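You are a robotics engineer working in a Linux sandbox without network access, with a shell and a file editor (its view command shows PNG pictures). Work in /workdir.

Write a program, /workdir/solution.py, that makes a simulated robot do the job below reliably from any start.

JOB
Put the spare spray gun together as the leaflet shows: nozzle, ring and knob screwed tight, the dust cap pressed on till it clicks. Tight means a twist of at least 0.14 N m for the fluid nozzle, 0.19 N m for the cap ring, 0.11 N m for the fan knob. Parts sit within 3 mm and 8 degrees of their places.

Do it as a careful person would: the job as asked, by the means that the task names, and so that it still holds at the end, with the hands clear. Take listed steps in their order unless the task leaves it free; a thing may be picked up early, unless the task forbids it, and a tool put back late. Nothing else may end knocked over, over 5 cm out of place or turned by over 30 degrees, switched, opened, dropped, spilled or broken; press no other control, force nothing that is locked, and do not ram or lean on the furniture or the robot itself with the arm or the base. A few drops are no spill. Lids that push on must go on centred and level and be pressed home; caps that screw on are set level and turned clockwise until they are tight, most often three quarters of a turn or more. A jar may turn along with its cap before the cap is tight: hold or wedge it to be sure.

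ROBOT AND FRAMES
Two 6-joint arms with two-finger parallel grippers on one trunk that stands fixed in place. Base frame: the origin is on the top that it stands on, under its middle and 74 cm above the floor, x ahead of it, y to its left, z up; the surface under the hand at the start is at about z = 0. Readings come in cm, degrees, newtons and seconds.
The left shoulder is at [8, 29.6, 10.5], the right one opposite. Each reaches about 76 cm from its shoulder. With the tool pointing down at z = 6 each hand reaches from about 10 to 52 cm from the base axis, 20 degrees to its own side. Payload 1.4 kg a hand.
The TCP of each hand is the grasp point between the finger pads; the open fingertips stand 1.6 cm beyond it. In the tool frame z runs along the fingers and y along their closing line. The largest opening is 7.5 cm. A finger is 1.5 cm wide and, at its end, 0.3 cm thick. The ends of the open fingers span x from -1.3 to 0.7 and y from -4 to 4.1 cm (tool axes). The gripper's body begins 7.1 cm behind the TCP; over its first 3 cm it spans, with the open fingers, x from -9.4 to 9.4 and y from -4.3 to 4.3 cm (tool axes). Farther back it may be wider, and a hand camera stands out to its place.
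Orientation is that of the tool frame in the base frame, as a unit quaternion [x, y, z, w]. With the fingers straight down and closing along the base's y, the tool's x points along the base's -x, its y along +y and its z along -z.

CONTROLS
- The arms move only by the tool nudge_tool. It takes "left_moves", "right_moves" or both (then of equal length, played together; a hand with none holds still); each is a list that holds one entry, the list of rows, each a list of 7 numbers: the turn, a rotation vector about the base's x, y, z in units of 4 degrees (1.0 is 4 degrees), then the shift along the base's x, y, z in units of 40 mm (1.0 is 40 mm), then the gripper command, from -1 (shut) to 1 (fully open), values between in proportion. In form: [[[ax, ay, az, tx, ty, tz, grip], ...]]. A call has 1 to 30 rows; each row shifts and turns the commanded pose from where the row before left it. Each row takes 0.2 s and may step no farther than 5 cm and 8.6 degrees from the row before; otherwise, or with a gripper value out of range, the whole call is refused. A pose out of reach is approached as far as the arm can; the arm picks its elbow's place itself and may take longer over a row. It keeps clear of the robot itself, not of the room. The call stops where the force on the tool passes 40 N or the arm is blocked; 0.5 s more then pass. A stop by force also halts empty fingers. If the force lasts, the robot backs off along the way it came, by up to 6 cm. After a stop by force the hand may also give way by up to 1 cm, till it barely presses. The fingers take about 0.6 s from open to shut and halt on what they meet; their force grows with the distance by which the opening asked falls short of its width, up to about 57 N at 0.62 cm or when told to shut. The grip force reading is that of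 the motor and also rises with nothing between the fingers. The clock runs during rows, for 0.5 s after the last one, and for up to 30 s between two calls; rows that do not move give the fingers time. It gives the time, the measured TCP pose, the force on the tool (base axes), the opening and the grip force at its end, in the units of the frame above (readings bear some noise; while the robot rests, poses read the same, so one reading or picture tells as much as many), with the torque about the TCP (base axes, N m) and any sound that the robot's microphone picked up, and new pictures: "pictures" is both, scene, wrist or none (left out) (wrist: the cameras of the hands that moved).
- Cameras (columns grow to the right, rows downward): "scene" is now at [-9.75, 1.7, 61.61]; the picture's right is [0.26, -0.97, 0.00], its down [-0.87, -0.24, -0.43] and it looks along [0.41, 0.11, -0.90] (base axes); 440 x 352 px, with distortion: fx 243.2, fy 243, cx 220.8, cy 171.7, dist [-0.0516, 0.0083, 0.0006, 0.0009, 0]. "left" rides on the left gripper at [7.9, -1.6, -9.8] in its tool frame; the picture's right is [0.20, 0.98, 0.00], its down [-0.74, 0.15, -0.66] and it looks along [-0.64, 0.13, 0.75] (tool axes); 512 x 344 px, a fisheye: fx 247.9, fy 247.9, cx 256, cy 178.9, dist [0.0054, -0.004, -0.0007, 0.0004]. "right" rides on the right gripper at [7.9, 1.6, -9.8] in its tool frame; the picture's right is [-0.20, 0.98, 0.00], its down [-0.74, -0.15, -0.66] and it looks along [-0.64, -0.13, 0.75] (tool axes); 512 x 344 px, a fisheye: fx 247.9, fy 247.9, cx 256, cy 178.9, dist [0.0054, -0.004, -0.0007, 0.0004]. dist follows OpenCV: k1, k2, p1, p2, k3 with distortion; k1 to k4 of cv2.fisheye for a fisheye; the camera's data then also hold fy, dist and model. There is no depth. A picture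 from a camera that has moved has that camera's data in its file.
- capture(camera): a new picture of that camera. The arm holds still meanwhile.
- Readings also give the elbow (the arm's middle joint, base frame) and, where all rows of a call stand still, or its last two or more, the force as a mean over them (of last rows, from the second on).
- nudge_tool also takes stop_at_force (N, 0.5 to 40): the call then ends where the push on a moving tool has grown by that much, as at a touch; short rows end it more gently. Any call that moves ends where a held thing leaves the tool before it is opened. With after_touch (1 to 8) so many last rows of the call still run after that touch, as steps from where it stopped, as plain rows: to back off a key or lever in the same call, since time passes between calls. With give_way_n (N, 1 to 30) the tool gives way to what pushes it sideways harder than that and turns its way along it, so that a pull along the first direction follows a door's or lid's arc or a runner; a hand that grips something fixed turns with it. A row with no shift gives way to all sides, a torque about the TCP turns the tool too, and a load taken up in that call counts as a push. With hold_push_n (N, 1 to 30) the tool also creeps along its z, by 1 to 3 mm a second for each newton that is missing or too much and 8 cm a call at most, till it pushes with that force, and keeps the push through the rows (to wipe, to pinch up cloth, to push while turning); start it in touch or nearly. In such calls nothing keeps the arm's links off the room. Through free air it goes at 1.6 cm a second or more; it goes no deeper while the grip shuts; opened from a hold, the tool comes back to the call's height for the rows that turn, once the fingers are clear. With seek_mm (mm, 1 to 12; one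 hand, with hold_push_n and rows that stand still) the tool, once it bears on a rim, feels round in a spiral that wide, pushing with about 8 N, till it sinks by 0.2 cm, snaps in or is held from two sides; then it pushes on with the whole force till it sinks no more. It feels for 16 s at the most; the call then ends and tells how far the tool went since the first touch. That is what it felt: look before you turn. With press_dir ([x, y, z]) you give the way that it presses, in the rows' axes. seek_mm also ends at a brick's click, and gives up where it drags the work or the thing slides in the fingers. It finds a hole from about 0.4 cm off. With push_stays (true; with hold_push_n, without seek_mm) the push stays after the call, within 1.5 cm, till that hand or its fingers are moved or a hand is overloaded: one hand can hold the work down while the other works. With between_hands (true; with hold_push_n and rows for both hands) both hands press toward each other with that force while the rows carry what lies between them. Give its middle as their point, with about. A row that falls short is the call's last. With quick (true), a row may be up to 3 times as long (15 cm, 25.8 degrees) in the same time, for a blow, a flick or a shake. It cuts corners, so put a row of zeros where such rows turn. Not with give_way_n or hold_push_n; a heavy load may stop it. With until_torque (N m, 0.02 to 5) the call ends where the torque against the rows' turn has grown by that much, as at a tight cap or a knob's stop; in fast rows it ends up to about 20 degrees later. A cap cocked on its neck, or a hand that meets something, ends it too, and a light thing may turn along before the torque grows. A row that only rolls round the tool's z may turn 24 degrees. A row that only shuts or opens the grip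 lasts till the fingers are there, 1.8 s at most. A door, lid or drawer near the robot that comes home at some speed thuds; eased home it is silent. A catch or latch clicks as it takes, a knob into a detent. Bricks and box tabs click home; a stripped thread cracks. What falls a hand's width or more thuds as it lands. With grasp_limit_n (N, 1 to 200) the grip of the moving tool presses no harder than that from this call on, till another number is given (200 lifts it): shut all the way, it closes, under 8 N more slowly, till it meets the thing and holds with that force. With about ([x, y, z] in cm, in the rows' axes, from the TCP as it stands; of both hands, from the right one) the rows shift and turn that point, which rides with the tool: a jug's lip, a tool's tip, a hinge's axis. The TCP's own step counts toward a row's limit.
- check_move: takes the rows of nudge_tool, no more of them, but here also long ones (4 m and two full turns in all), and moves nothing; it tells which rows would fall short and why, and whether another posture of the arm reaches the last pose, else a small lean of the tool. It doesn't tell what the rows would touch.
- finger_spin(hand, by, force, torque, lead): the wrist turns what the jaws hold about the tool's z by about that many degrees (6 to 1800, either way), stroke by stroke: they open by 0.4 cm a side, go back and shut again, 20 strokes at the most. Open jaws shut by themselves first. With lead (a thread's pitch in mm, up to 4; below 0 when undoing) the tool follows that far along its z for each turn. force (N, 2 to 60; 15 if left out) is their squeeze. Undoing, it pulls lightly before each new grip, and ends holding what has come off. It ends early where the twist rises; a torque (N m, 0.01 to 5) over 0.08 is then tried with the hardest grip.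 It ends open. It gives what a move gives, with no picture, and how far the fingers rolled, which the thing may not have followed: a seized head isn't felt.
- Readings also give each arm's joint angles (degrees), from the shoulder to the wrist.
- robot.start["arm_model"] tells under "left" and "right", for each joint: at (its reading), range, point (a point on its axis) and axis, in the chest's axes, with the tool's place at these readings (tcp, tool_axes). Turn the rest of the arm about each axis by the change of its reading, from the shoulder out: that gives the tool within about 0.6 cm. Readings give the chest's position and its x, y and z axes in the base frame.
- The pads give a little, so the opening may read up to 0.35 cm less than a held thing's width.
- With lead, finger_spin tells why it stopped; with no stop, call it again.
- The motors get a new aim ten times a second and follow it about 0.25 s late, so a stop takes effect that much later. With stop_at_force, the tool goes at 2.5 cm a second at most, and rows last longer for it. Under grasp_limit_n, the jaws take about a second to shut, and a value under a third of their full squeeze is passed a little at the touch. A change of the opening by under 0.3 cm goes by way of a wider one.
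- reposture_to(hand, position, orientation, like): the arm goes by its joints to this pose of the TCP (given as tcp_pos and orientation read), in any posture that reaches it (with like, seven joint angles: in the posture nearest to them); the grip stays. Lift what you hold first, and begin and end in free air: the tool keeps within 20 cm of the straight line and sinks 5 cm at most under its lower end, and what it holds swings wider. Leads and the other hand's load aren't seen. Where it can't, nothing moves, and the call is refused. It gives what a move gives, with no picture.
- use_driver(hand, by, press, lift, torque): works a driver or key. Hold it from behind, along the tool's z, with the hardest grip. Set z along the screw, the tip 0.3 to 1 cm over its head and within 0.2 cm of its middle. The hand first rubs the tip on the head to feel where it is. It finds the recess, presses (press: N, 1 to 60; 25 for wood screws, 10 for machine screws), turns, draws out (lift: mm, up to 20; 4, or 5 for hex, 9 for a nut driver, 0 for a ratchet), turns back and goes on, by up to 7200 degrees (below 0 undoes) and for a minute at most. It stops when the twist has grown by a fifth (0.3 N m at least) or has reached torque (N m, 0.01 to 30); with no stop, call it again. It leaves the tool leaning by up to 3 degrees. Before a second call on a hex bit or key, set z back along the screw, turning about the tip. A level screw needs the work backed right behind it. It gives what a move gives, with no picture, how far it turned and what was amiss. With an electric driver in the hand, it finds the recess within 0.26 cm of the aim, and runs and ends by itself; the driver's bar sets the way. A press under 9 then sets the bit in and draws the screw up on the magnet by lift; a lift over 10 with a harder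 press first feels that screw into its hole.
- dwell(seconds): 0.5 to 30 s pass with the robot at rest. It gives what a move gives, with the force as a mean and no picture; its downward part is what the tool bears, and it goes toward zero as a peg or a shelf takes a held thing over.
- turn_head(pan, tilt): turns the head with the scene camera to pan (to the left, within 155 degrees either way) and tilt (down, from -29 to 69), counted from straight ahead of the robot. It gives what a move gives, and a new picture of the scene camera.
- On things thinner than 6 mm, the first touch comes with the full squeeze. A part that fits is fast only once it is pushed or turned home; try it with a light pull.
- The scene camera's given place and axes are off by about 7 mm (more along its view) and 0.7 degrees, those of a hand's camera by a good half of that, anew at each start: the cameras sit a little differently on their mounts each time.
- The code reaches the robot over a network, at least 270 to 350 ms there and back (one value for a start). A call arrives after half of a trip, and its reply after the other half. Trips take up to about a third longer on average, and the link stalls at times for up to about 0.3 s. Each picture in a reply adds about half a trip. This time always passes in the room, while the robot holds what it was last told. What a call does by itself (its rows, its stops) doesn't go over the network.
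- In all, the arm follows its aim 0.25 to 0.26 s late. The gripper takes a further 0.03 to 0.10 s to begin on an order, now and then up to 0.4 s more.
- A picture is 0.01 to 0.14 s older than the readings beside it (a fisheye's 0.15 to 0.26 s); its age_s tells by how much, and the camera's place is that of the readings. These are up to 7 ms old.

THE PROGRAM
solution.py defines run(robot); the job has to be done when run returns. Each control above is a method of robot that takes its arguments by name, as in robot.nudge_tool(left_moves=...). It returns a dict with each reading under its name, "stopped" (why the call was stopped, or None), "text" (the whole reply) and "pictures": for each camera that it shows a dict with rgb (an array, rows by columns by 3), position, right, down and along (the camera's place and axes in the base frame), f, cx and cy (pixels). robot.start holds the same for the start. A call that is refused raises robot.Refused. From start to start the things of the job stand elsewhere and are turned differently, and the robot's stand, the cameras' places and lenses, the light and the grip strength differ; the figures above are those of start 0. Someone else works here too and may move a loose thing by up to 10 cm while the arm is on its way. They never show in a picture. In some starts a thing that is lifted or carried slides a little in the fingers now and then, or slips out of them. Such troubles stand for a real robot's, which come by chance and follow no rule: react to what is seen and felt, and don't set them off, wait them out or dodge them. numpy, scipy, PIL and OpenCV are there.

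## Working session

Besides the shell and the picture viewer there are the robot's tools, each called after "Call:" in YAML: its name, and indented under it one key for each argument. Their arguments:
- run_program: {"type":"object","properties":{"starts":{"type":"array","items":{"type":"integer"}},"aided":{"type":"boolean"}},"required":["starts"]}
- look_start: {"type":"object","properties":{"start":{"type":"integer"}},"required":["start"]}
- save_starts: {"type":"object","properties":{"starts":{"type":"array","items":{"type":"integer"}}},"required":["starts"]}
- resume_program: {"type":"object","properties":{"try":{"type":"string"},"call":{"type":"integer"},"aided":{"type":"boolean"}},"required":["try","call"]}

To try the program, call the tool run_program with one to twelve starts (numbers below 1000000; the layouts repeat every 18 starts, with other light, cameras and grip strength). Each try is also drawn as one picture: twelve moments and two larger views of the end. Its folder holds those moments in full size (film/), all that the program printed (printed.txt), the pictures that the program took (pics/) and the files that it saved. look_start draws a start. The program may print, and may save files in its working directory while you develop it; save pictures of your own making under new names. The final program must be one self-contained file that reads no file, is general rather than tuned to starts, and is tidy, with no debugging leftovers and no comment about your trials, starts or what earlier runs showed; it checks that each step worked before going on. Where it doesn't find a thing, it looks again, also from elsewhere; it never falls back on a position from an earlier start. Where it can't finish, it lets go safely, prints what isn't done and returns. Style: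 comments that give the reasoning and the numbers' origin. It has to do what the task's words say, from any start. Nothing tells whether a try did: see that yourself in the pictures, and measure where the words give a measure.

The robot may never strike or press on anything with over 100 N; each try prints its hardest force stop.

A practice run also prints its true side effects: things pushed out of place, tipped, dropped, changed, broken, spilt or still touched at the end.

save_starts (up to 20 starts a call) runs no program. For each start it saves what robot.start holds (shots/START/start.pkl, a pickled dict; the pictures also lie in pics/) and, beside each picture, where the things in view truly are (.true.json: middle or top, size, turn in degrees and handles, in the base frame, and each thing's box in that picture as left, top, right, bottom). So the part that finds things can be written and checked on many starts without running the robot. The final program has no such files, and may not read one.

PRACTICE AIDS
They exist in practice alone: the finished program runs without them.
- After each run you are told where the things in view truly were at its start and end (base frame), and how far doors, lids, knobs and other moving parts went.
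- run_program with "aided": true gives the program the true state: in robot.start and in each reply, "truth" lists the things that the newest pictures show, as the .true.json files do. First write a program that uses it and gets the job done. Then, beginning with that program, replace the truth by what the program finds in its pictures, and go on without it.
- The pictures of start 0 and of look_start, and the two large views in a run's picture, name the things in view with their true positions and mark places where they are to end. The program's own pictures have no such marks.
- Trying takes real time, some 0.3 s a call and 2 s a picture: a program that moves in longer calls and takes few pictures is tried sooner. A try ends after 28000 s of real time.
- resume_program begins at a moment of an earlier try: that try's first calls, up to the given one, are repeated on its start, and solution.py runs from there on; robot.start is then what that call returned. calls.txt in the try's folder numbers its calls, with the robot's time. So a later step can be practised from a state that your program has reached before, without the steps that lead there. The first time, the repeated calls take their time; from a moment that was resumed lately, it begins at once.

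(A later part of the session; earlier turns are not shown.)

```bash
cd /workdir; cat tmp/dev.py; cat src/d_parts.py
```

```text
# ================= development wrapper
import pickle, time, traceback, functools
DEV = dict(globals().get("DEV", {}))
class Logged:
    def __init__(self, robot):
        self._r, self.start, self.Refused, self.log = robot, robot.start, robot.Refused, []
        self.t = 0
    def __getattr__(self, name):
        f = getattr(self._r, name)
        def call(**kw):
            r = f(**kw); self.log.append((name, kw, r)); self.t = r.get("time_s", self.t); return r
        return call
    def save(self, extra=None):
        def slim(r):
            r = dict(r); r['pictures'] = {k: {**v, 'rgb': cv2.imencode('.png', np.ascontiguousarray(v['rgb']))[1]} for k, v in (r.get('pictures') or {}).items()}
            return r
        pickle.dump(dict(start=slim(self.start), calls=[(n, kw, slim(r)) for n, kw, r in self.log], extra=extra), open('log.pkl', 'wb'))

_J = [None]
def say(*a):
    r = _J[0].robot
    with open("dbg.txt", "a") as f:
        _print(f"[{len(r.log)} {r.t:.0f}s]", *a, file=f)
_print = print
def print(*a):
    say("PRINT", *a)

def truth(name):
    r = _J[0].robot
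    for _, _, rep in r.log[::-1] + [(0, 0, r.start)]:
        t = rep.get("truth") or []
        for x in (t["things"] if isinstance(t, dict) else t):
            if x["name"] == name:
                return f"TRUE {x['centre']} foot {x['foot_top_z'][0]} yaw {x['yaw']} tilt {x['tilt']}"
    return ""

def pstr(T, part):
    return "None" if T is None else f"{apply(T, part.middle)} foot {T[2,3]:.2f} lean {lean_of(T):.0f} yaw {bearing(T[:,0]):.0f}"

class Dev(Job):
    shots = []
    def keep(self, arm, what, part, **k):
        self.shots.append(dict(call=len(self.robot.log), side=arm.side, what=what, part=part and part.name, tool=arm.tool, mount=arm.mount,
                               gun=self.gun, held=arm.held, place=self.places.get(part), gap=arm.gap,
                               fitted={p.name: T for p, T in self.fitted.items()}) | k)
    def off(self, arm, part, held):
        D = inv(self.gun) @ arm.tool @ held
        h = turn(Z * (arm.heading - bearing(self.gun[:, 0])))
        return f"fwd,side,z {(D[:3, 3] - part.axis) @ h} lean {np.degrees(D[:3, 2] @ h)[:2]} yaw {bearing(D[:, 0]):.0f} F {arm.force} gap {arm.gap}"
    def use(self, arm):
        was = arm.calibrated; super().use(arm)
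        if not was: say("calibrated", arm.side, "gun", self.calibration.x[:3], {p.name[-5:]: (T[:2, 3].round(0).tolist(), round(float(self.sure[p]), 2)) for p, T in self.places.items()})
    def plan_pick(self, part, T, at_gun):
        r = super().plan_pick(part, T, at_gun); say("  plan", part.name, f"{r[0]:.2g}", r[1].side, f"heading {r[2]:.0f} pitch {r[3]}", pstr(T, part)); return r
    def search(self, part):
        say("search", part.name); super().search(part); say("  found", pstr(self.places[part], part), round(self.sure[part], 2), truth(part.name))
    def examine(self, part):
        say("examine", part.name); super().examine(part); say("  lies", pstr(self.places[part], part), round(self.sure[part], 2), truth(part.name))
    def take(self, arm, part, heading, pitch):
        self._arm = arm; say("take", part.name); super().take(arm, part, heading, pitch)
    def sight_part(self, view, part, radius):
        s, T = super().sight_part(view, part, radius); self.keep(self._arm, "table", part, place=self.places[part] if T is None else T)
        say(f"  look {s:.2f}", pstr(T, part), truth(part.name)); return s, T
    def sight_gun(self, arm, picture, reach=6):
        before = inv(arm.tool) @ self.gun; ok = super().sight_gun(arm, picture, reach)
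        d = difference(before, inv(arm.tool) @ self.gun, 17 * Z)
        if not ok or np.abs(d[:3]).max() > 0.15: say("  gun", ok, d)
        return ok
    def sight_load(self, arm, picture):
        before = arm.held; ok = super().sight_load(arm, picture); self.keep(arm, "held", arm.part)
        say("  load", ok, "change", difference(before, arm.held, arm.part.middle), self.off(arm, arm.part, arm.held) if arm.tool[2, 3] > 11 else arm.gap, truth(arm.part.name)); return ok
    def sight_fitted(self, arm, picture, part):
        T = super().sight_fitted(arm, picture, part)
        self.keep(arm, "after", part, **({} if T is None else dict(fitted={p.name: t for p, t in (self.fitted | {part: T}).items()})))
        say("  sits", part.name, pstr(T, part), truth(part.name)); return T
    def lower(self, arm, over, may_rub):
        follow = arm.follow
        def logged(postures, **k):
            try: follow(postures, **k)
            finally: say("    star" if len(postures) > 9 else "    sink", self.off(arm, arm.part, arm.held))
        arm.follow = logged
        say("    from", self.off(arm, arm.part, arm.held))
        try: return super().lower(arm, over, may_rub)
        finally: del arm.follow
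    def sight_horns(self, arm, picture):
        super().sight_horns(arm, picture)
        if AIR_CAP in self.done and DUST_CAP not in self.fitted: say(f"  horns {self.horns_askew():.1f} gun y {bearing(self.gun[:, 1]):.0f}", truth("air cap"))
    turned = dict.fromkeys(PARTS, 0.0)
    def screw(self, part):
        try: super().screw(part)
        finally: say("  screwed", part.name, pstr(self.fitted.get(part), part), truth(part.name))
    def shut(self, arm, part, squeeze, *a):
        try: super().shut(arm, part, squeeze, *a)
        finally:
            if part not in self.fitted or abs(arm.gap - part.width) > 0.2: say("  shut", arm.gap, squeeze, "F", arm.force)
    def put_down(self, arm):
        part = arm.part; say("put down", part.name); super().put_down(arm); say("  at", pstr(self.places[part], part))
    def regrip(self, part):
        r = super().regrip(part); say("regrip", part.name, r[0].side, "pitch", round(lean_of(r[1]) - 180), np.round(r[2]), "gap", r[0].gap); return r
    def take_off(self, part):
        say("take off", part.name); super().take_off(part)
    def twist(self, arm, part, held, first, last, **o):
        b = arm.heading; r = super().twist(arm, part, held, first, last, **o); self.turned[part] += wrap(b - arm.heading - 150) + 150
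        say(f"  twist {first:.0f}>{last:.0f} at {arm.heading:.0f} total {self.turned[part]:.0f} M {self.resistance(arm, part):.2f}", self.off(arm, part, held), "STOP" if r and "torque" in r else r or "", arm.sounds); return r
    def press(self, part):
        try: super().press(part)
        finally: say("  sounds", self.sounds, truth("air cap"))

def run(robot):
    np.set_printoptions(precision=2, suppress=True, linewidth=250)
    robot = Logged(robot)
    job = _J[0] = globals().get("Trial", Dev)(robot)
    try:
        job.work()
    except Exception:
        say(traceback.format_exc()); _print(traceback.format_exc()[-400:])
    say("end"); _print("time", robot.t, "calls", len(robot.log))
    robot.save(job.shots)


# ---------------------------------------------------------------- the parts

class Part:
    """A part to fit. Its frame has z up its axis from the middle of its underside.

    Gripping. width: what the fingers close on; squeeze (N); tip: how far over the underside the fingertips
    end; waist: the height of the middle of the band that can be gripped.
    Heights of its underside on the gun. clear: above all that it has to pass; mouth: where the fit gets narrow;
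    past: under every rim that can catch it; rest: where its own weight takes it; seat: where it has to end.
    axis: where on the gun it goes.
    period: the turn after which it looks the same; turns and tight (N m): its thread; peg: its height in store."""

    def __init__(self, name, colour, pieces, width, squeeze, tip, waist, clear, mouth, past, rest, seat,
                 axis=np.zeros(3), period=0, turns=0, tight=0.0, peg=0.0):
        self.name, self.colour, self.pieces = name, colour, pieces
        self.width, self.squeeze, self.tip, self.waist = width, squeeze, tip, waist
        self.clear, self.mouth, self.past, self.rest, self.seat = clear, mouth, past, rest, seat
        self.axis, self.period, self.turns, self.tight, self.peg = axis, period, turns, tight, peg
        self.solids = [piece for piece in pieces if isinstance(piece, Solid)]
        self.points = np.vstack([piece.points for piece in pieces])
        self.radius, self.height = np.hypot(*self.points[:, :2].T).max(), self.points[:, 2].max()
        self.middle = Z * self.height / 2
        self.room = [pillar(self.radius, (0, self.height))]

    def lowest(self, T):
        return apply(T, self.points)[:, 2].min()

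    def resting(self, R, spot):
        """The pose in which it is turned by R, has its middle over the spot, and touches the spot's level."""
        T = pose(-R @ self.middle, R)
        return shifted(T, spot - Z * self.lowest(T))

    def upright(self, z, yaw=0.0):
        """The pose, in the gun's frame, in which it stands level at a height over its place."""
        return pose(self.axis + z * Z, turn(Z * yaw))

    def falls(self):
        """The leans (degrees) in which it can come to lie after a fall.

        The nozzle can lie on its cone, the knob on its neck's rim, and the air cap on its flange or on its horns."""
        return {SEAL: [0], NOZZLE: [0, 90, 119], AIR_CAP: [0, 98, 133], KNOB: [0, 62, 90, 180]}.get(self, [0, 90, 180])

    def leaning(self, lean):
        """Its turn when it leans so: onto a flat of the nozzle, or with both horns of the air cap at one height."""
        return turn((X if self is AIR_CAP else Y) * lean)

    @property
    def two_faced(self):
        """Its outline is the same from both ends."""
        return self in (BAFFLE, RING, DUST_CAP)

    def turned_over(self, T):
        return T @ about(self.middle, 180 * X)


def lean_of(T):
    return angle_between(T[:3, 2], Z)


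def lies(T):
    return 45 < lean_of(T) < 140


def drum(radius, low, high, material, chamfer=0.04):
    return lathe([(radius - 0.03, low), (radius, low + 0.03), (radius, high - chamfer), (radius - chamfer, high)],
                 material)


def hole(radius, z):
    """A hole in the top, or at z = 0 in the underside."""
    return Mark(circle(radius, z, 20), Z if z else -Z, "hole")


def hexagon(flats, low, high, material):
    """Two of its flats face along x."""
    return Solid(np.vstack([circle(flats / np.sqrt(3), z, 6) for z in (low, high)]) @ turn(Z * 30), material)


# The shapes are fitted to close pictures, and the heights on the gun follow from them. The fingertips reach
# under the two washers and meet the gun first, so these slide down the last bit of the post by themselves.
BAFFLE = Part("air baffle", "blue", [drum(1.75, 0, 0.8, "blue"), hole(0.52, 0.8), hole(0.52, 0)],
              width=3.5, squeeze=20, tip=-0.1, waist=0.4,
              clear=NEEDLE_TOP, mouth=POST_TOP, past=16.4, rest=HEAD_TOP, seat=HEAD_TOP, peg=1.8)
SEAL = Part("nozzle seal", "white", [drum(0.978, 0, 0.4, "white"), hole(0.52, 0.4)],
            width=2.0, squeeze=12, tip=-0.25, waist=0.2,
            clear=NEEDLE_TOP, mouth=POST_TOP, past=16.85, rest=16.0, seat=16.0, peg=1.8)
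NOZZLE = Part("fluid nozzle", "grey",
              [hexagon(1.915, 0, 1.03, "grey"), lathe([(0.937, 1.03), (0.31, 2.215)], "grey", 20),
               Mark(circle(0.937, 1.03, 20), Z, "seam"), hole(0.17, 2.215), hole(0.55, 0)],
              width=1.9, squeeze=30, tip=0.25, waist=0.55,
              clear=NEEDLE_TOP, mouth=POST_TOP, past=16.97, rest=16.7, seat=16.4, period=60, turns=3, tight=0.14)
AIR_CAP = Part("air cap", "red",
               [drum(1.8, 0, 0.48, "red"), drum(1.51, 0.48, 2.55, "red", 0.1), hole(0.5, 2.55), hole(1.2, 0),
                *(block((x - 0.24, x + 0.24), (-0.36, 0.36), (2.5, 3.6), "red", 0.05) for x in (-1.1, 1.1))],
               width=3.0, squeeze=35, tip=1.2, waist=1.8,
               clear=18.6, mouth=17.4, past=16.3, rest=16.0, seat=16.0, period=180)
RING = Part("cap ring", "black",
            [lathe([(2.3, 0), (2.4, 0.1), (2.4, 2.6), (2.22, 2.82)], "black"), hole(1.58, 2.82), hole(1.98, 0)],
            width=4.8, squeeze=30, tip=0.8, waist=1.4,
            clear=19.6, mouth=17.3, past=14.85, rest=14.5, seat=14.03, turns=3, tight=0.19)
DUST_CAP = Part("dust cap", "yellow", [drum(1.85, 0, 3.45, "yellow", 0.17), hole(1.55, 0)],
                width=3.7, squeeze=45, tip=1.3, waist=1.7,
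                clear=19.6, mouth=18.55, past=18.0, rest=17.06, seat=16.92)
KNOB = Part("fan knob", "gold",
            [drum(0.735, 0, 0.8, "gold"), lathe([(1.1, 0.78), (1.21, 0.88), (1.21, 1.91), (0.9, 2.21)], "gold"),
             hole(0.36, 0)],
            width=2.4, squeeze=30, tip=0.7, waist=1.4,
            clear=STUD_TOP, mouth=STUD_TOP, past=12.9, rest=12.6, seat=ARM_TOP, axis=STUD, turns=6, tight=0.11)
PARTS = [BAFFLE, SEAL, NOZZLE, AIR_CAP, RING, DUST_CAP, KNOB]      # the leaflet's order
```

```bash
cd /workdir; for s in 110 104 108 20 7 13; do echo == $s; grep -E "PRINT|sounds" runs/029_start$s/dbg.txt | grep -v " is on" | cut -c1-200; done
```

```text
== 110
[445 884s] PRINT the air cap has turned
[509 996s]   sounds ['snap'] TRUE [30.5, 4.0, 17.8] foot 16.0 yaw 89.0 tilt 0
[510 1000s] PRINT not done: fan knob
== 104
[399 797s]   sounds ['snap'] TRUE [25.5, 14.0, 17.8] foot 16.0 yaw -90.0 tilt 0
[400 801s] PRINT not done: fan knob
== 108
[385 831s]   sounds ['snap', 'pop', 'snap'] TRUE [30.5, 19.0, 17.8] foot 16.0 yaw -85.0 tilt 1
[386 833s] PRINT not done: fan knob
== 20
[458 920s]   sounds ['snap'] TRUE [30.5, 4.0, 17.8] foot 16.0 yaw 89.0 tilt 0
[459 924s] PRINT not done: fan knob
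== 7
[273 630s] PRINT the air cap has turned
[408 847s] PRINT something holds the left hand off its goal
[410 850s] PRINT something holds the left hand back
[447 902s]   sounds ['snap'] TRUE [25.5, 4.0, 17.8] foot 16.0 yaw -88.0 tilt 1
[448 906s] PRINT not done: fan knob
== 13
[459 912s]   sounds ['snap'] TRUE [30.5, 9.0, 17.8] foot 16.0 yaw -93.0 tilt 1
[460 915s] PRINT not done: fan knob
```

```bash
cd /workdir; cat src/h_arm.py src/j_plan.py
```

```text
# ---------------------------------------------------------------- calibration

class Calibration:
    """A Kalman filter for the gun's place and for what makes each hand lie elsewhere than it is read.

    Joint offsets, a slightly tilted base and the camera's seat explain the gun's looks from all sides
    to 0.4 mm. What is left is the slack: it holds only near the posture where it was seen."""

    SPREADS = {"offset": (1.2, 1, 1, 3, 2, 2.5), "slack": (0.1, 0.05, 0.05, 0.06, 0.09, 0.09),
               "base": (0.3, 0.3, 0.2, 0.6, 0.6, 0.01), "mount": (0.4, 0.4, 0.4, 0.4, 0.4, 0.4)}

    def __init__(self):
        names = [(side, name) for side in ("left", "right") for name in self.SPREADS]
        self.index = {key: slice(3 + 6 * i, 9 + 6 * i) for i, key in enumerate(names)}
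        self.spread = np.concatenate([(1, 1, 2), *(self.SPREADS[name] for _, name in names)])
        self.x, self.P = np.zeros(len(self.spread)), np.diag(self.spread ** 2)

    def get(self, side, name):
        return self.x[self.index[side, name]]

    def forget_slack(self, side, degrees_moved):
        keep = np.ones(len(self.x))
        keep[self.index[side, "slack"]] = 0.8 * np.exp(-degrees_moved / 8)
        self.x *= keep
        self.P = self.P * np.outer(keep, keep) + np.diag((1 - keep ** 2) * self.spread ** 2)

    def update(self, residual, noise):
        """Takes in a measurement, unless it is too unlikely. residual() must work from self.x."""
        before = self.x.copy()
        for _ in range(2):
            here, r, H = self.x.copy(), residual(), []
            for step in 1e-3 * np.eye(len(here)):
                self.x = here + step
                H.append((r - residual()) / 1e-3)
            H = np.array(H).T
            S = H @ self.P @ H.T + noise
            surprise = r + H @ (here - before)
            gain = self.P @ H.T @ np.linalg.inv(S)
            self.x = before + gain @ surprise
        if surprise @ np.linalg.solve(S, surprise) > 60:
            self.x = before
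            return False
        self.P = self.P - gain @ S @ gain.T
        return True


# ---------------------------------------------------------------- one arm

class Setback(Exception):
    """A step did not work out, and things have to be looked at again."""


OPEN = 7.5
# The arm folded up over its base, fingers ahead and about 30 cm high. One arm waits so while the other works.
FOLDED = vec(0, -25, 80, 75, 90, 0)
# Friction lets each motor rest this far (degrees) behind its aim; from back-and-forth steps.
DEAD_BAND = vec(0.22, 0.42, 0.5, 0.35, 0.3, 0.33)
# The base joint bears no weight, so its link floats in the gear's play.
PLAY = vec(0.13, 0, 0, 0, 0, 0)
# N m for a degree between aim and joint; from the force readings while pressing.
STIFFNESS = np.radians(vec(80, 80, 80, 40, 10, 10))


class Arm:
    """Moves one arm. Postures are those of the motors; poses are true ones, by the calibration."""

    def __init__(self, robot, side, room, calibration, sounds):
        self.robot, self.side, self.room, self.calibration, self.sounds = robot, side, room, calibration, sounds
        self.chain = Chain(robot.start, side)
        self.nominal_mount = nominal_mount(side)
        self.other = None
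        self.part, self.held = None, None       # what the hand holds, and its pose in the tool's frame
        self.link = self.chain.at.copy()
        self.read(robot.start)
        self.aim, self.centre, self.seen_from = self.q.copy(), np.zeros(6), self.q.copy()
        self.opening = self.sent_opening = OPEN
        self.calibrated = False
        self.trail, self.barred = [FOLDED], []  # the corners of its ways so far, and postures at which it was held up

    def read(self, reply):
        def value(name):
            return reply[f"{self.side}_{name}"]
        T = pose(value("tcp_pos"), Rotation.from_quat(value("orientation")).as_matrix())
        self.q = self.chain.posture(value("joint angles"), T)
        self.link = np.clip(self.link, self.q - PLAY, self.q + PLAY)
        self.gap, self.force, self.moment = value("finger_gap"), vec(*value("ft_force")), vec(*value("moment"))
        self.listen(reply)

    def listen(self, reply):
        self.sounds.extend(re.findall("snap|click|pop", str(reply.get("heard"))))

    # -- where things are

    def errors(self):
        """What has to be added to the joints' readings, and the motion from the arm's read base to its true one."""
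        offset, slack, base = (self.calibration.get(self.side, name) for name in ("offset", "slack", "base"))
        return offset + slack, pose(base[:3]) @ about(self.chain.base, base[3:])

    @property
    def mount(self):
        return moved(self.nominal_mount, self.calibration.get(self.side, "mount"), np.zeros(3))

    def tools(self, postures):
        offset, base = self.errors()
        return base @ self.chain.forward(postures + offset)[0]

    @property
    def tool(self):
        return self.tools(self.link)[0]

    @property
    def heading(self):
        return bearing(self.tool[:, 1]) - 90

    @property
    def camera(self):
        return self.tool @ self.mount

    def solve(self, poses, seed=None):
        """Postures for these poses, and how many degrees each keeps from the joints' ends (-99: none)."""
        offset, base = self.errors()
        q, reached = self.chain.inverse(inv(base) @ poses, seed)
        q = q - offset
        return q, np.where(reached, np.minimum(q - self.chain.low, self.chain.high - q).min(1), -99)

    def balls(self, postures, gap=None):
        """Middles and radii of balls that cover the hand, with its load, and of those that cover the arm."""
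        hand = hand_balls(self.gap if gap is None else gap, self.nominal_mount[:3, 3])
        if self.part:
            load = *apply(self.held, self.part.middle), np.hypot(self.part.radius, self.part.height / 2)
            hand = np.vstack([load, hand])
        T = self.tools(postures)
        rods = list(zip(self.chain.links(postures), (2, 6, 6, 2)))
        return ((np.einsum("nij,bj->nbi", T[:, :3, :3], hand[:, :3]) + T[:, None, :3, 3], hand[:, 3]),
                (np.concatenate([np.linspace(a, b, n, axis=1) for (a, b, _), n in rods], 1),
                 np.concatenate([np.full(n, r) for (_, _, r), n in rods])))

    def clearance(self, postures, skip=(), gap=None, touching=()):
        """How far (cm) the arm keeps from the room, from its own base and from the other, folded, arm.

        The things in skip do not count; those in touching count for all but the fingertips and the load."""
        postures = np.atleast_2d(postures)
        (hand, hand_radii), (arm, arm_radii) = self.balls(postures, gap)
        points, radii = np.concatenate([hand, arm[:, 4:]], 1), np.r_[hand_radii, arm_radii[4:]]
        n = TIP_BALLS + bool(self.part)
        best = np.minimum((self.room.distance(points[:, :n], (*skip, *touching)) - radii[:n]).min(1),
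                          (self.room.distance(points[:, n:], skip) - radii[n:]).min(1))
        for a, b, radius in self.chain.links(postures)[:2]:
            best = np.minimum(best, (rod_distance(hand, a, b) - hand_radii - radius).min(1))
        for middles, other_radii in self.other.balls(FOLDED[None], OPEN):
            apart = cdist(points.reshape(-1, 3), middles[0]).reshape(*points.shape[:2], -1)
            best = np.minimum(best, (apart - other_radii - radii[:, None]).min((1, 2)) - 1.5)
        for q in self.barred:
            best = np.minimum(best, 1.5 * np.linalg.norm((postures - q) / STRIDE, axis=1) - 2)
        return best

    # -- moving

    def play(self, aims, **options):
        """Sends the motors through these aims, a row each, after the fingers have gone to their opening.

        Tells why the robot stopped, if it did."""
        aims = [*aims] if self.opening == self.sent_opening else [self.aim, *aims]
        ends = np.vstack([self.aim, aims])
        T = self.chain.forward(ends)[0]
        # A row may shift by 5 cm and turn by 8.6 degrees.
        sizes = [max(np.linalg.norm((b - a)[:3, 3]) / 4.6, np.linalg.norm(rotvec(b @ inv(a))) / 8.1)
                 for a, b in zip(T, T[1:])]
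        aims = np.vstack([np.linspace(a, b, int(size) + 2)[1:] for a, b, size in zip(ends, ends[1:], sizes)])
        self.sent_opening = self.opening
        grip = float(np.clip(2 * self.opening / OPEN - 1, -1, 1))
        for i in range(0, len(aims), 30):
            chunk = aims[i:i + 30]
            T = self.chain.forward(np.vstack([self.aim, chunk]))[0]
            rows = [[*(rotvec(b[:3, :3] @ a[:3, :3].T) / 4).tolist(), *((b - a)[:3, 3] / 4).tolist(), grip]
                    for a, b in zip(T, T[1:])]
            motor = self.q
            for aim in chunk - self.centre:
                motor = np.clip(motor, aim - DEAD_BAND, aim + DEAD_BAND)
                self.link = np.clip(self.link, motor - PLAY, motor + PLAY)
            reply = self.robot.nudge_tool(**{f"{self.side}_moves": [rows]}, **options)
            self.read(reply)
            # A row that falls short ends the call as a stop does, and the next rows count from where the hand is.
            stopped = "fell short" if "out of reach" in reply["text"] else reply["stopped"]
            self.aim = self.q + self.centre if stopped else chunk[-1].copy()
            if stopped:
                if "fell short" in stopped or "blocked" in stopped:
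                    self.barred.append(self.q)
                return stopped
        return None

    def learn_centre(self, before, gain):
        """After a move through free air: a motor that turned rests at the trailing end of its dead band."""
        behind, turned = self.aim - self.q, self.q - before
        self.centre = np.clip(self.centre, behind - DEAD_BAND, behind + DEAD_BAND)
        self.centre += gain * (np.abs(turned) > 0.12) * (behind - np.sign(turned) * DEAD_BAND - self.centre)

    @property
    def lead(self):
        """Where each aim stands in its dead band, from -1 to 1."""
        return (self.aim - self.centre - self.link) / (DEAD_BAND + PLAY)

    def aims_for(self, postures):
        """Aims that take the links through these postures, leading each by its friction and play."""
        lead, aims = self.lead, []
        for q, step in zip(postures, np.diff(np.vstack([self.link, postures]), axis=0)):
            lead = np.clip(lead + step / 0.05, -1, 1)
            aims.append(q + self.centre + lead * (DEAD_BAND + PLAY))
        return np.clip(aims + aims[-1:], self.chain.low + 0.1, self.chain.high - 0.1)

    def follow(self, postures, free=True):
        """Goes through these postures; free says that nothing touches the hand at their end."""
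        before = np.vstack([self.q, postures])[max(len(postures) - 2, 0)]
        stopped = self.play(self.aims_for(postures))
        if stopped:
            raise Setback(f"the {self.side} arm {stopped}")
        if free:
            self.learn_centre(before, 0.6 if len(postures) > 1 else 0.9)

    def travel(self, goal, margin=2.5):
        """Goes to a posture by a free way, if need be with less than the margin (cm)."""
        for margin in (margin, 1.2):
            way = route(self.clearance, self.q, goal, self.trail[-40:], self.chain.low, self.chain.high, margin)
            if way is not None:
                break
        else:
            raise Setback(f"the {self.side} arm found no free way")
        self.trail.extend(way[1:])
        legs = [between(a, b, 1.25) for a, b in zip(way, way[1:])]
        # Short steps at each corner keep the lagging arm from cutting it.
        self.follow(np.vstack([np.vstack([leg[:-1], 0.75 * leg[-1] + 0.25 * np.vstack([a, leg])[-2], leg[-1]])
                               for a, leg in zip(way, legs)]))

    def postures(self, poses, seed):
        """Postures that take the tool through these poses.

        Where a joint would pass its end, it stays there, and the hand keeps its place but leans a little."""
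        offset, base = self.errors()
        low, high = self.chain.low + 0.7, self.chain.high - 0.7
        postures = []
        for T in poses:
            (seed,), (room,) = self.solve(T, seed)
            if room < -12:
                raise Setback(f"a pose is out of the {self.side} arm's reach")
            q = np.clip(seed, low, high)
            for _ in range(3 if room < 0.7 else 0):
                (error,), (J,) = self.chain.miss((inv(base) @ T)[None], q + offset, 0.02)
                q = np.clip(q + np.linalg.pinv(J * (q > low) * (q < high)) @ error, low, high)
            postures.append(q)
        return np.array(postures)

    def go(self, goal, margin=2.0):
        self.travel(self.postures([goal], None)[0], margin)

    def glide(self, goal, step=1.0, free=True):
        """Takes the tool straight to a pose, in rows of so many cm (or four times as many degrees)."""
        here = self.tool
        shift, spin = goal[:3, 3] - here[:3, 3], rotvec(goal[:3, :3] @ here[:3, :3].T)
        n = int(max(np.linalg.norm(shift), np.linalg.norm(spin) / 4) / step) + 1
        self.follow(self.postures([pose(here[:3, 3] + t * shift, turn(t * spin) @ here[:3, :3])
                                   for t in np.linspace(0, 1, n + 1)[1:]], self.q), free)
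        if free and np.linalg.norm((goal - self.tool)[:3, 3]) > 1.5:
            raise Setback(f"something holds the {self.side} hand back")

    @property
    def point(self):
        """What has to be placed exactly, in the tool's frame: the load's underside, or the fingertips."""
        return self.held[:3, 3] if self.part else Z * 1.3

    def jacobian(self):
        """That point's shift (cm) and the tool's turn (degrees) for a degree of each joint."""
        (T,), (J,) = self.chain.jacobian(self.link + self.errors()[0])
        return np.vstack([J[:3] + np.radians(np.cross(J[3:].T, T[:3, :3] @ self.point)).T, J[3:]])

    def settle(self, goal, within=(0.06, 0.06, 0.12), tries=5):
        """Corrects the pose till the readings put the point within so many cm of its goal.

        A joint that goes on the way it went lands within about 0.05 degrees, one that turns back within 0.18.
        So each step moves those joints only that promise the least error."""
        weight = vec(*(0.06 / np.asarray(within)), 0.05, 0.05, 0.04)
        for _ in range(tries):
            error = np.r_[apply(goal, self.point) - apply(self.tool, self.point), rotvec(goal @ inv(self.tool))]
            if np.all(np.abs(error) < (*within, 2, 2, 2)):
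                break
            J, best = self.jacobian() * weight[:, None], (np.inf, None)
            for chosen in np.ndindex((2,) * 6):
                step = np.linalg.pinv(J * chosen) @ (error * weight) * chosen
                doubt = np.where(step * self.lead > 0.5 * np.abs(step), 0.05, 0.18) * chosen
                cost = ((J @ step - error * weight) ** 2).sum() + ((J * doubt) ** 2).sum()
                best = min(best, (cost, step), key=lambda option: option[0])
            if not best[1].any():
                break
            step = best[1] + 0.05 * np.sign(best[1]) * (np.abs(best[1]) < 0.05)
            self.follow([np.clip(self.link + step, self.chain.low + 0.7, self.chain.high - 0.7)])
        if np.linalg.norm(apply(goal, self.point) - apply(self.tool, self.point)) > 0.6:
            raise Setback(f"something holds the {self.side} hand off its goal")

    def give(self, force):
        """How far (degrees) the aims have to lie beyond the joints for the point to push with this force (N)."""
        return np.degrees(self.jacobian()[:3].T @ force) / 100 / STIFFNESS

    def relax(self):
        """Takes the aims back to where the arm is, so that it no longer pushes."""
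        self.play([self.q + self.centre])

    def set_fingers(self, opening, **options):
        self.opening = opening
        self.play([self.aim], **options)

    def picture(self):
        if np.any(self.q != self.seen_from):
            self.calibration.forget_slack(self.side, np.linalg.norm(self.q - self.seen_from))
        self.seen_from = self.q.copy()
        reply = self.robot.capture(camera=self.side)
        self.listen(reply)
        return Picture(reply["pictures"][self.side])


# ---------------------------------------------------------------- choosing grips

# The wrist cannot point straight down as high up as the gun's top, so the hand leans forward by a pitch.
# It closes on a part's sides, and keeps that pitch, and so the part upright, until it lets go.
PITCHES = np.arange(-40, 51, 5)
SWINGS = np.arange(-140, 141, 5)     # headings, counted from the way the arm reaches out
SLACK = 2.3                         # how much wider than a part the fingers open
TIP_CORNERS = vec((0.4, 0, 1.6), (0.7, 0, 1.3), (-0.62, 0, 1.6))
AT_GUN, AT_TABLE = ("gun", "stack"), ("table", "board")     # what the fingertips may touch there
# What a grip is worth, against 1 for the best, that only serves to put a part down again: better placed or stood up,
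# just turned round, or held anyhow.
DETOUR, TURN_ROUND, SLANTING = 1e-3, 1e-5, 1e-8


def grip_on(part, T, heading, pitch):
    """The tool's pose for a part that lies so: the vertical through its waist runs up the middle of the blades."""
    R, waist = hand_axes(0, pitch), apply(T, Z * part.waist)
    tips = waist[2] - (part.waist - part.tip if lean_of(T) < 45 else 0.7)
    ahead = R[0] @ (0.009 * pitch - 0.08, 0, 1.3)
    return pose((*waist[:2], max(tips, 0.05)), turn(Z * heading)) @ pose((-ahead, 0, -(TIP_CORNERS @ R[2]).min()), R)


def squared_up(part, T, heading):
    """The nearest heading at which the fingers close across a lying part, or on two flats of the nozzle."""
    if lies(T):
        return heading - wrap(heading - bearing(T[:, 2]), 180)
    return heading - wrap(heading + 90 - bearing(T[:, 0]), 60) if part is NOZZLE else heading


def room_round(arm, part, postures, touching=(), skip=()):
    """The clearance (cm) of a hand that is open round a part."""
    return arm.clearance(postures, [part.name, "berth", *skip], part.width + SLACK, touching)


def ease(arm, part, poses, rise, touching):
    """How well (over 0: feasible, up to 1) an arm can take these poses round a part, and go straight up from them."""
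    flat = poses.reshape(-1, 4, 4)
    result = np.ones(len(flat))
    for lift in (0, rise):
        good = np.flatnonzero(result > 0)
        if len(good):
            postures, room = arm.solve(pose(lift * Z) @ flat[good])
            margins = [(room - 1.5) / 6, (room_round(arm, part, postures, touching) - 0.3) / 2,
                       (arm.chain.reach_left(postures) - 2) / 7]
            if touching is not AT_GUN:
                # Away from the gun's top the hand is placed to some 5 mm only; a tight spot is the last resort.
                clear = room_round(arm, part, postures, skip=[*AT_TABLE, "stand"])
                margins.append(np.maximum((clear - 0.9) / 2, DETOUR * (clear - 0.3) / 2))
            result[good] = np.min([result[good], *margins], 0)
    return np.maximum(result, 0).reshape(poses.shape[:-2])


def in_view(arm, part, poses):
    """Tells (from 0.1 to 1) how freely the hand's camera sees what is between the fingertips at these poses."""
    line = np.linspace(Z, arm.mount[:3, 3], 10)[3:]
    points = np.einsum("...ij,bj->...bi", poses[..., :3, :3], line) + poses[..., None, :3, 3]
    return 0.1 + 0.9 * ramp(arm.room.distance(points, [part.name, "berth", "table"]).min(-1), 0.2, 1.5)


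def spun_round(poses, spot, headings):
    """Poses for the heading 0, turned about the vertical through a spot to each of the headings."""
    return np.array([about(spot, Z * heading) for heading in headings]) @ np.array(poses)[:, None]


def widest(headings, eases):
    """The widest range of feasible headings, clockwise from above."""
    edges = np.flatnonzero(np.diff(np.r_[0, eases > 0.05, 0])).reshape(-1, 2)
    if not len(edges):
        return 0.0, 0.0
    first, end = max(edges, key=np.diff)
    return headings[end - 1], headings[first]


# Among equals, the hand that faces the way the arm reaches out leaves most room for corrections.
FACING = 1 - 0.3 * (SWINGS / 140) ** 2
# A pitch of about 22 degrees gives the best pictures and leaves the wrist room.
LEANING = np.exp(-((PITCHES - 22) / 35) ** 2)


class Grips:
    """The ease, by pitch and heading, with which an arm can grip a part that lies so."""

    def __init__(self, arm, part, T, rise, touching):
        spot = apply(T, Z * part.waist)
        self.headings = bearing(spot - arm.chain.base) + SWINGS
        poses = spun_round([grip_on(part, T, 0, pitch) for pitch in PITCHES], spot, self.headings)
        self.ease = ease(arm, part, poses, rise, touching) * FACING * CHANCE.uniform(0.93, 1, poses.shape[:2])
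        if touching is AT_GUN:
            self.ease[PITCHES < 5] = 0
        self.strokes = np.array([widest(self.headings, row) for row in self.ease])
        self.spans = self.strokes[:, 0] - self.strokes[:, 1]
        self.ease *= in_view(arm, part, poses)


def best_pick(arm, part, T, at_gun, gun_y):
    """The best (value, heading, pitch) for taking up a loose part. With over DETOUR it can go straight on the gun."""
    grips = Grips(arm, part, T, 4, AT_TABLE)
    if part.lowest(T) < BOARD_TOP / 2:
        # The board's place is known only roughly, so a fingertip that seems to meet it is not ruled out.
        grips.ease = 0.1 * grips.ease + 0.9 * Grips(arm, part, T, 4, ["table"]).ease
    headings = squared_up(part, T, grips.headings)
    square = np.abs(headings - grips.headings) <= 2.5
    if lean_of(T) < 45:
        onward = np.tile(at_gun.ease.max(1)[:, None], len(headings))
        if part is AIR_CAP:
            # The heading at the gun has to bring the horns along its y.
            fits = np.abs(wrap(at_gun.headings - headings[:, None] + bearing(T[:, 0]) - gun_y, 180)) <= 2.5
            onward = (at_gun.ease[:, None] * fits).max(2)
        if part.turns:
            onward *= np.minimum(0.3 + at_gun.spans / 150, 1)[:, None]
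        onward = np.maximum(onward, DETOUR) * LEANING[:, None]
    elif lies(T):
        # Turning the hand from one end of its pitches to the other stands a lying part up.
        top_ahead = np.cos(np.radians(headings - bearing(T[:, 2]))) > 0
        needed = PITCHES[:, None] + np.where(top_ahead, 1, -1) * lean_of(T)
        onward = np.maximum(DETOUR * ramp(np.abs(needed - 2.5), 62, 42), TURN_ROUND * LEANING[:, None])
    else:
        onward = DETOUR * ramp(np.abs(PITCHES - 2.5), 15, 42)[:, None]
    # A slanting grip on a lying part is unsure, but may get it out of a corner.
    value = grips.ease * np.where(square, onward, SLANTING * lies(T))
    row, column = np.unravel_index(value.argmax(), value.shape)
    return value[row, column], np.where(square, headings, grips.headings)[column], PITCHES[row]
```

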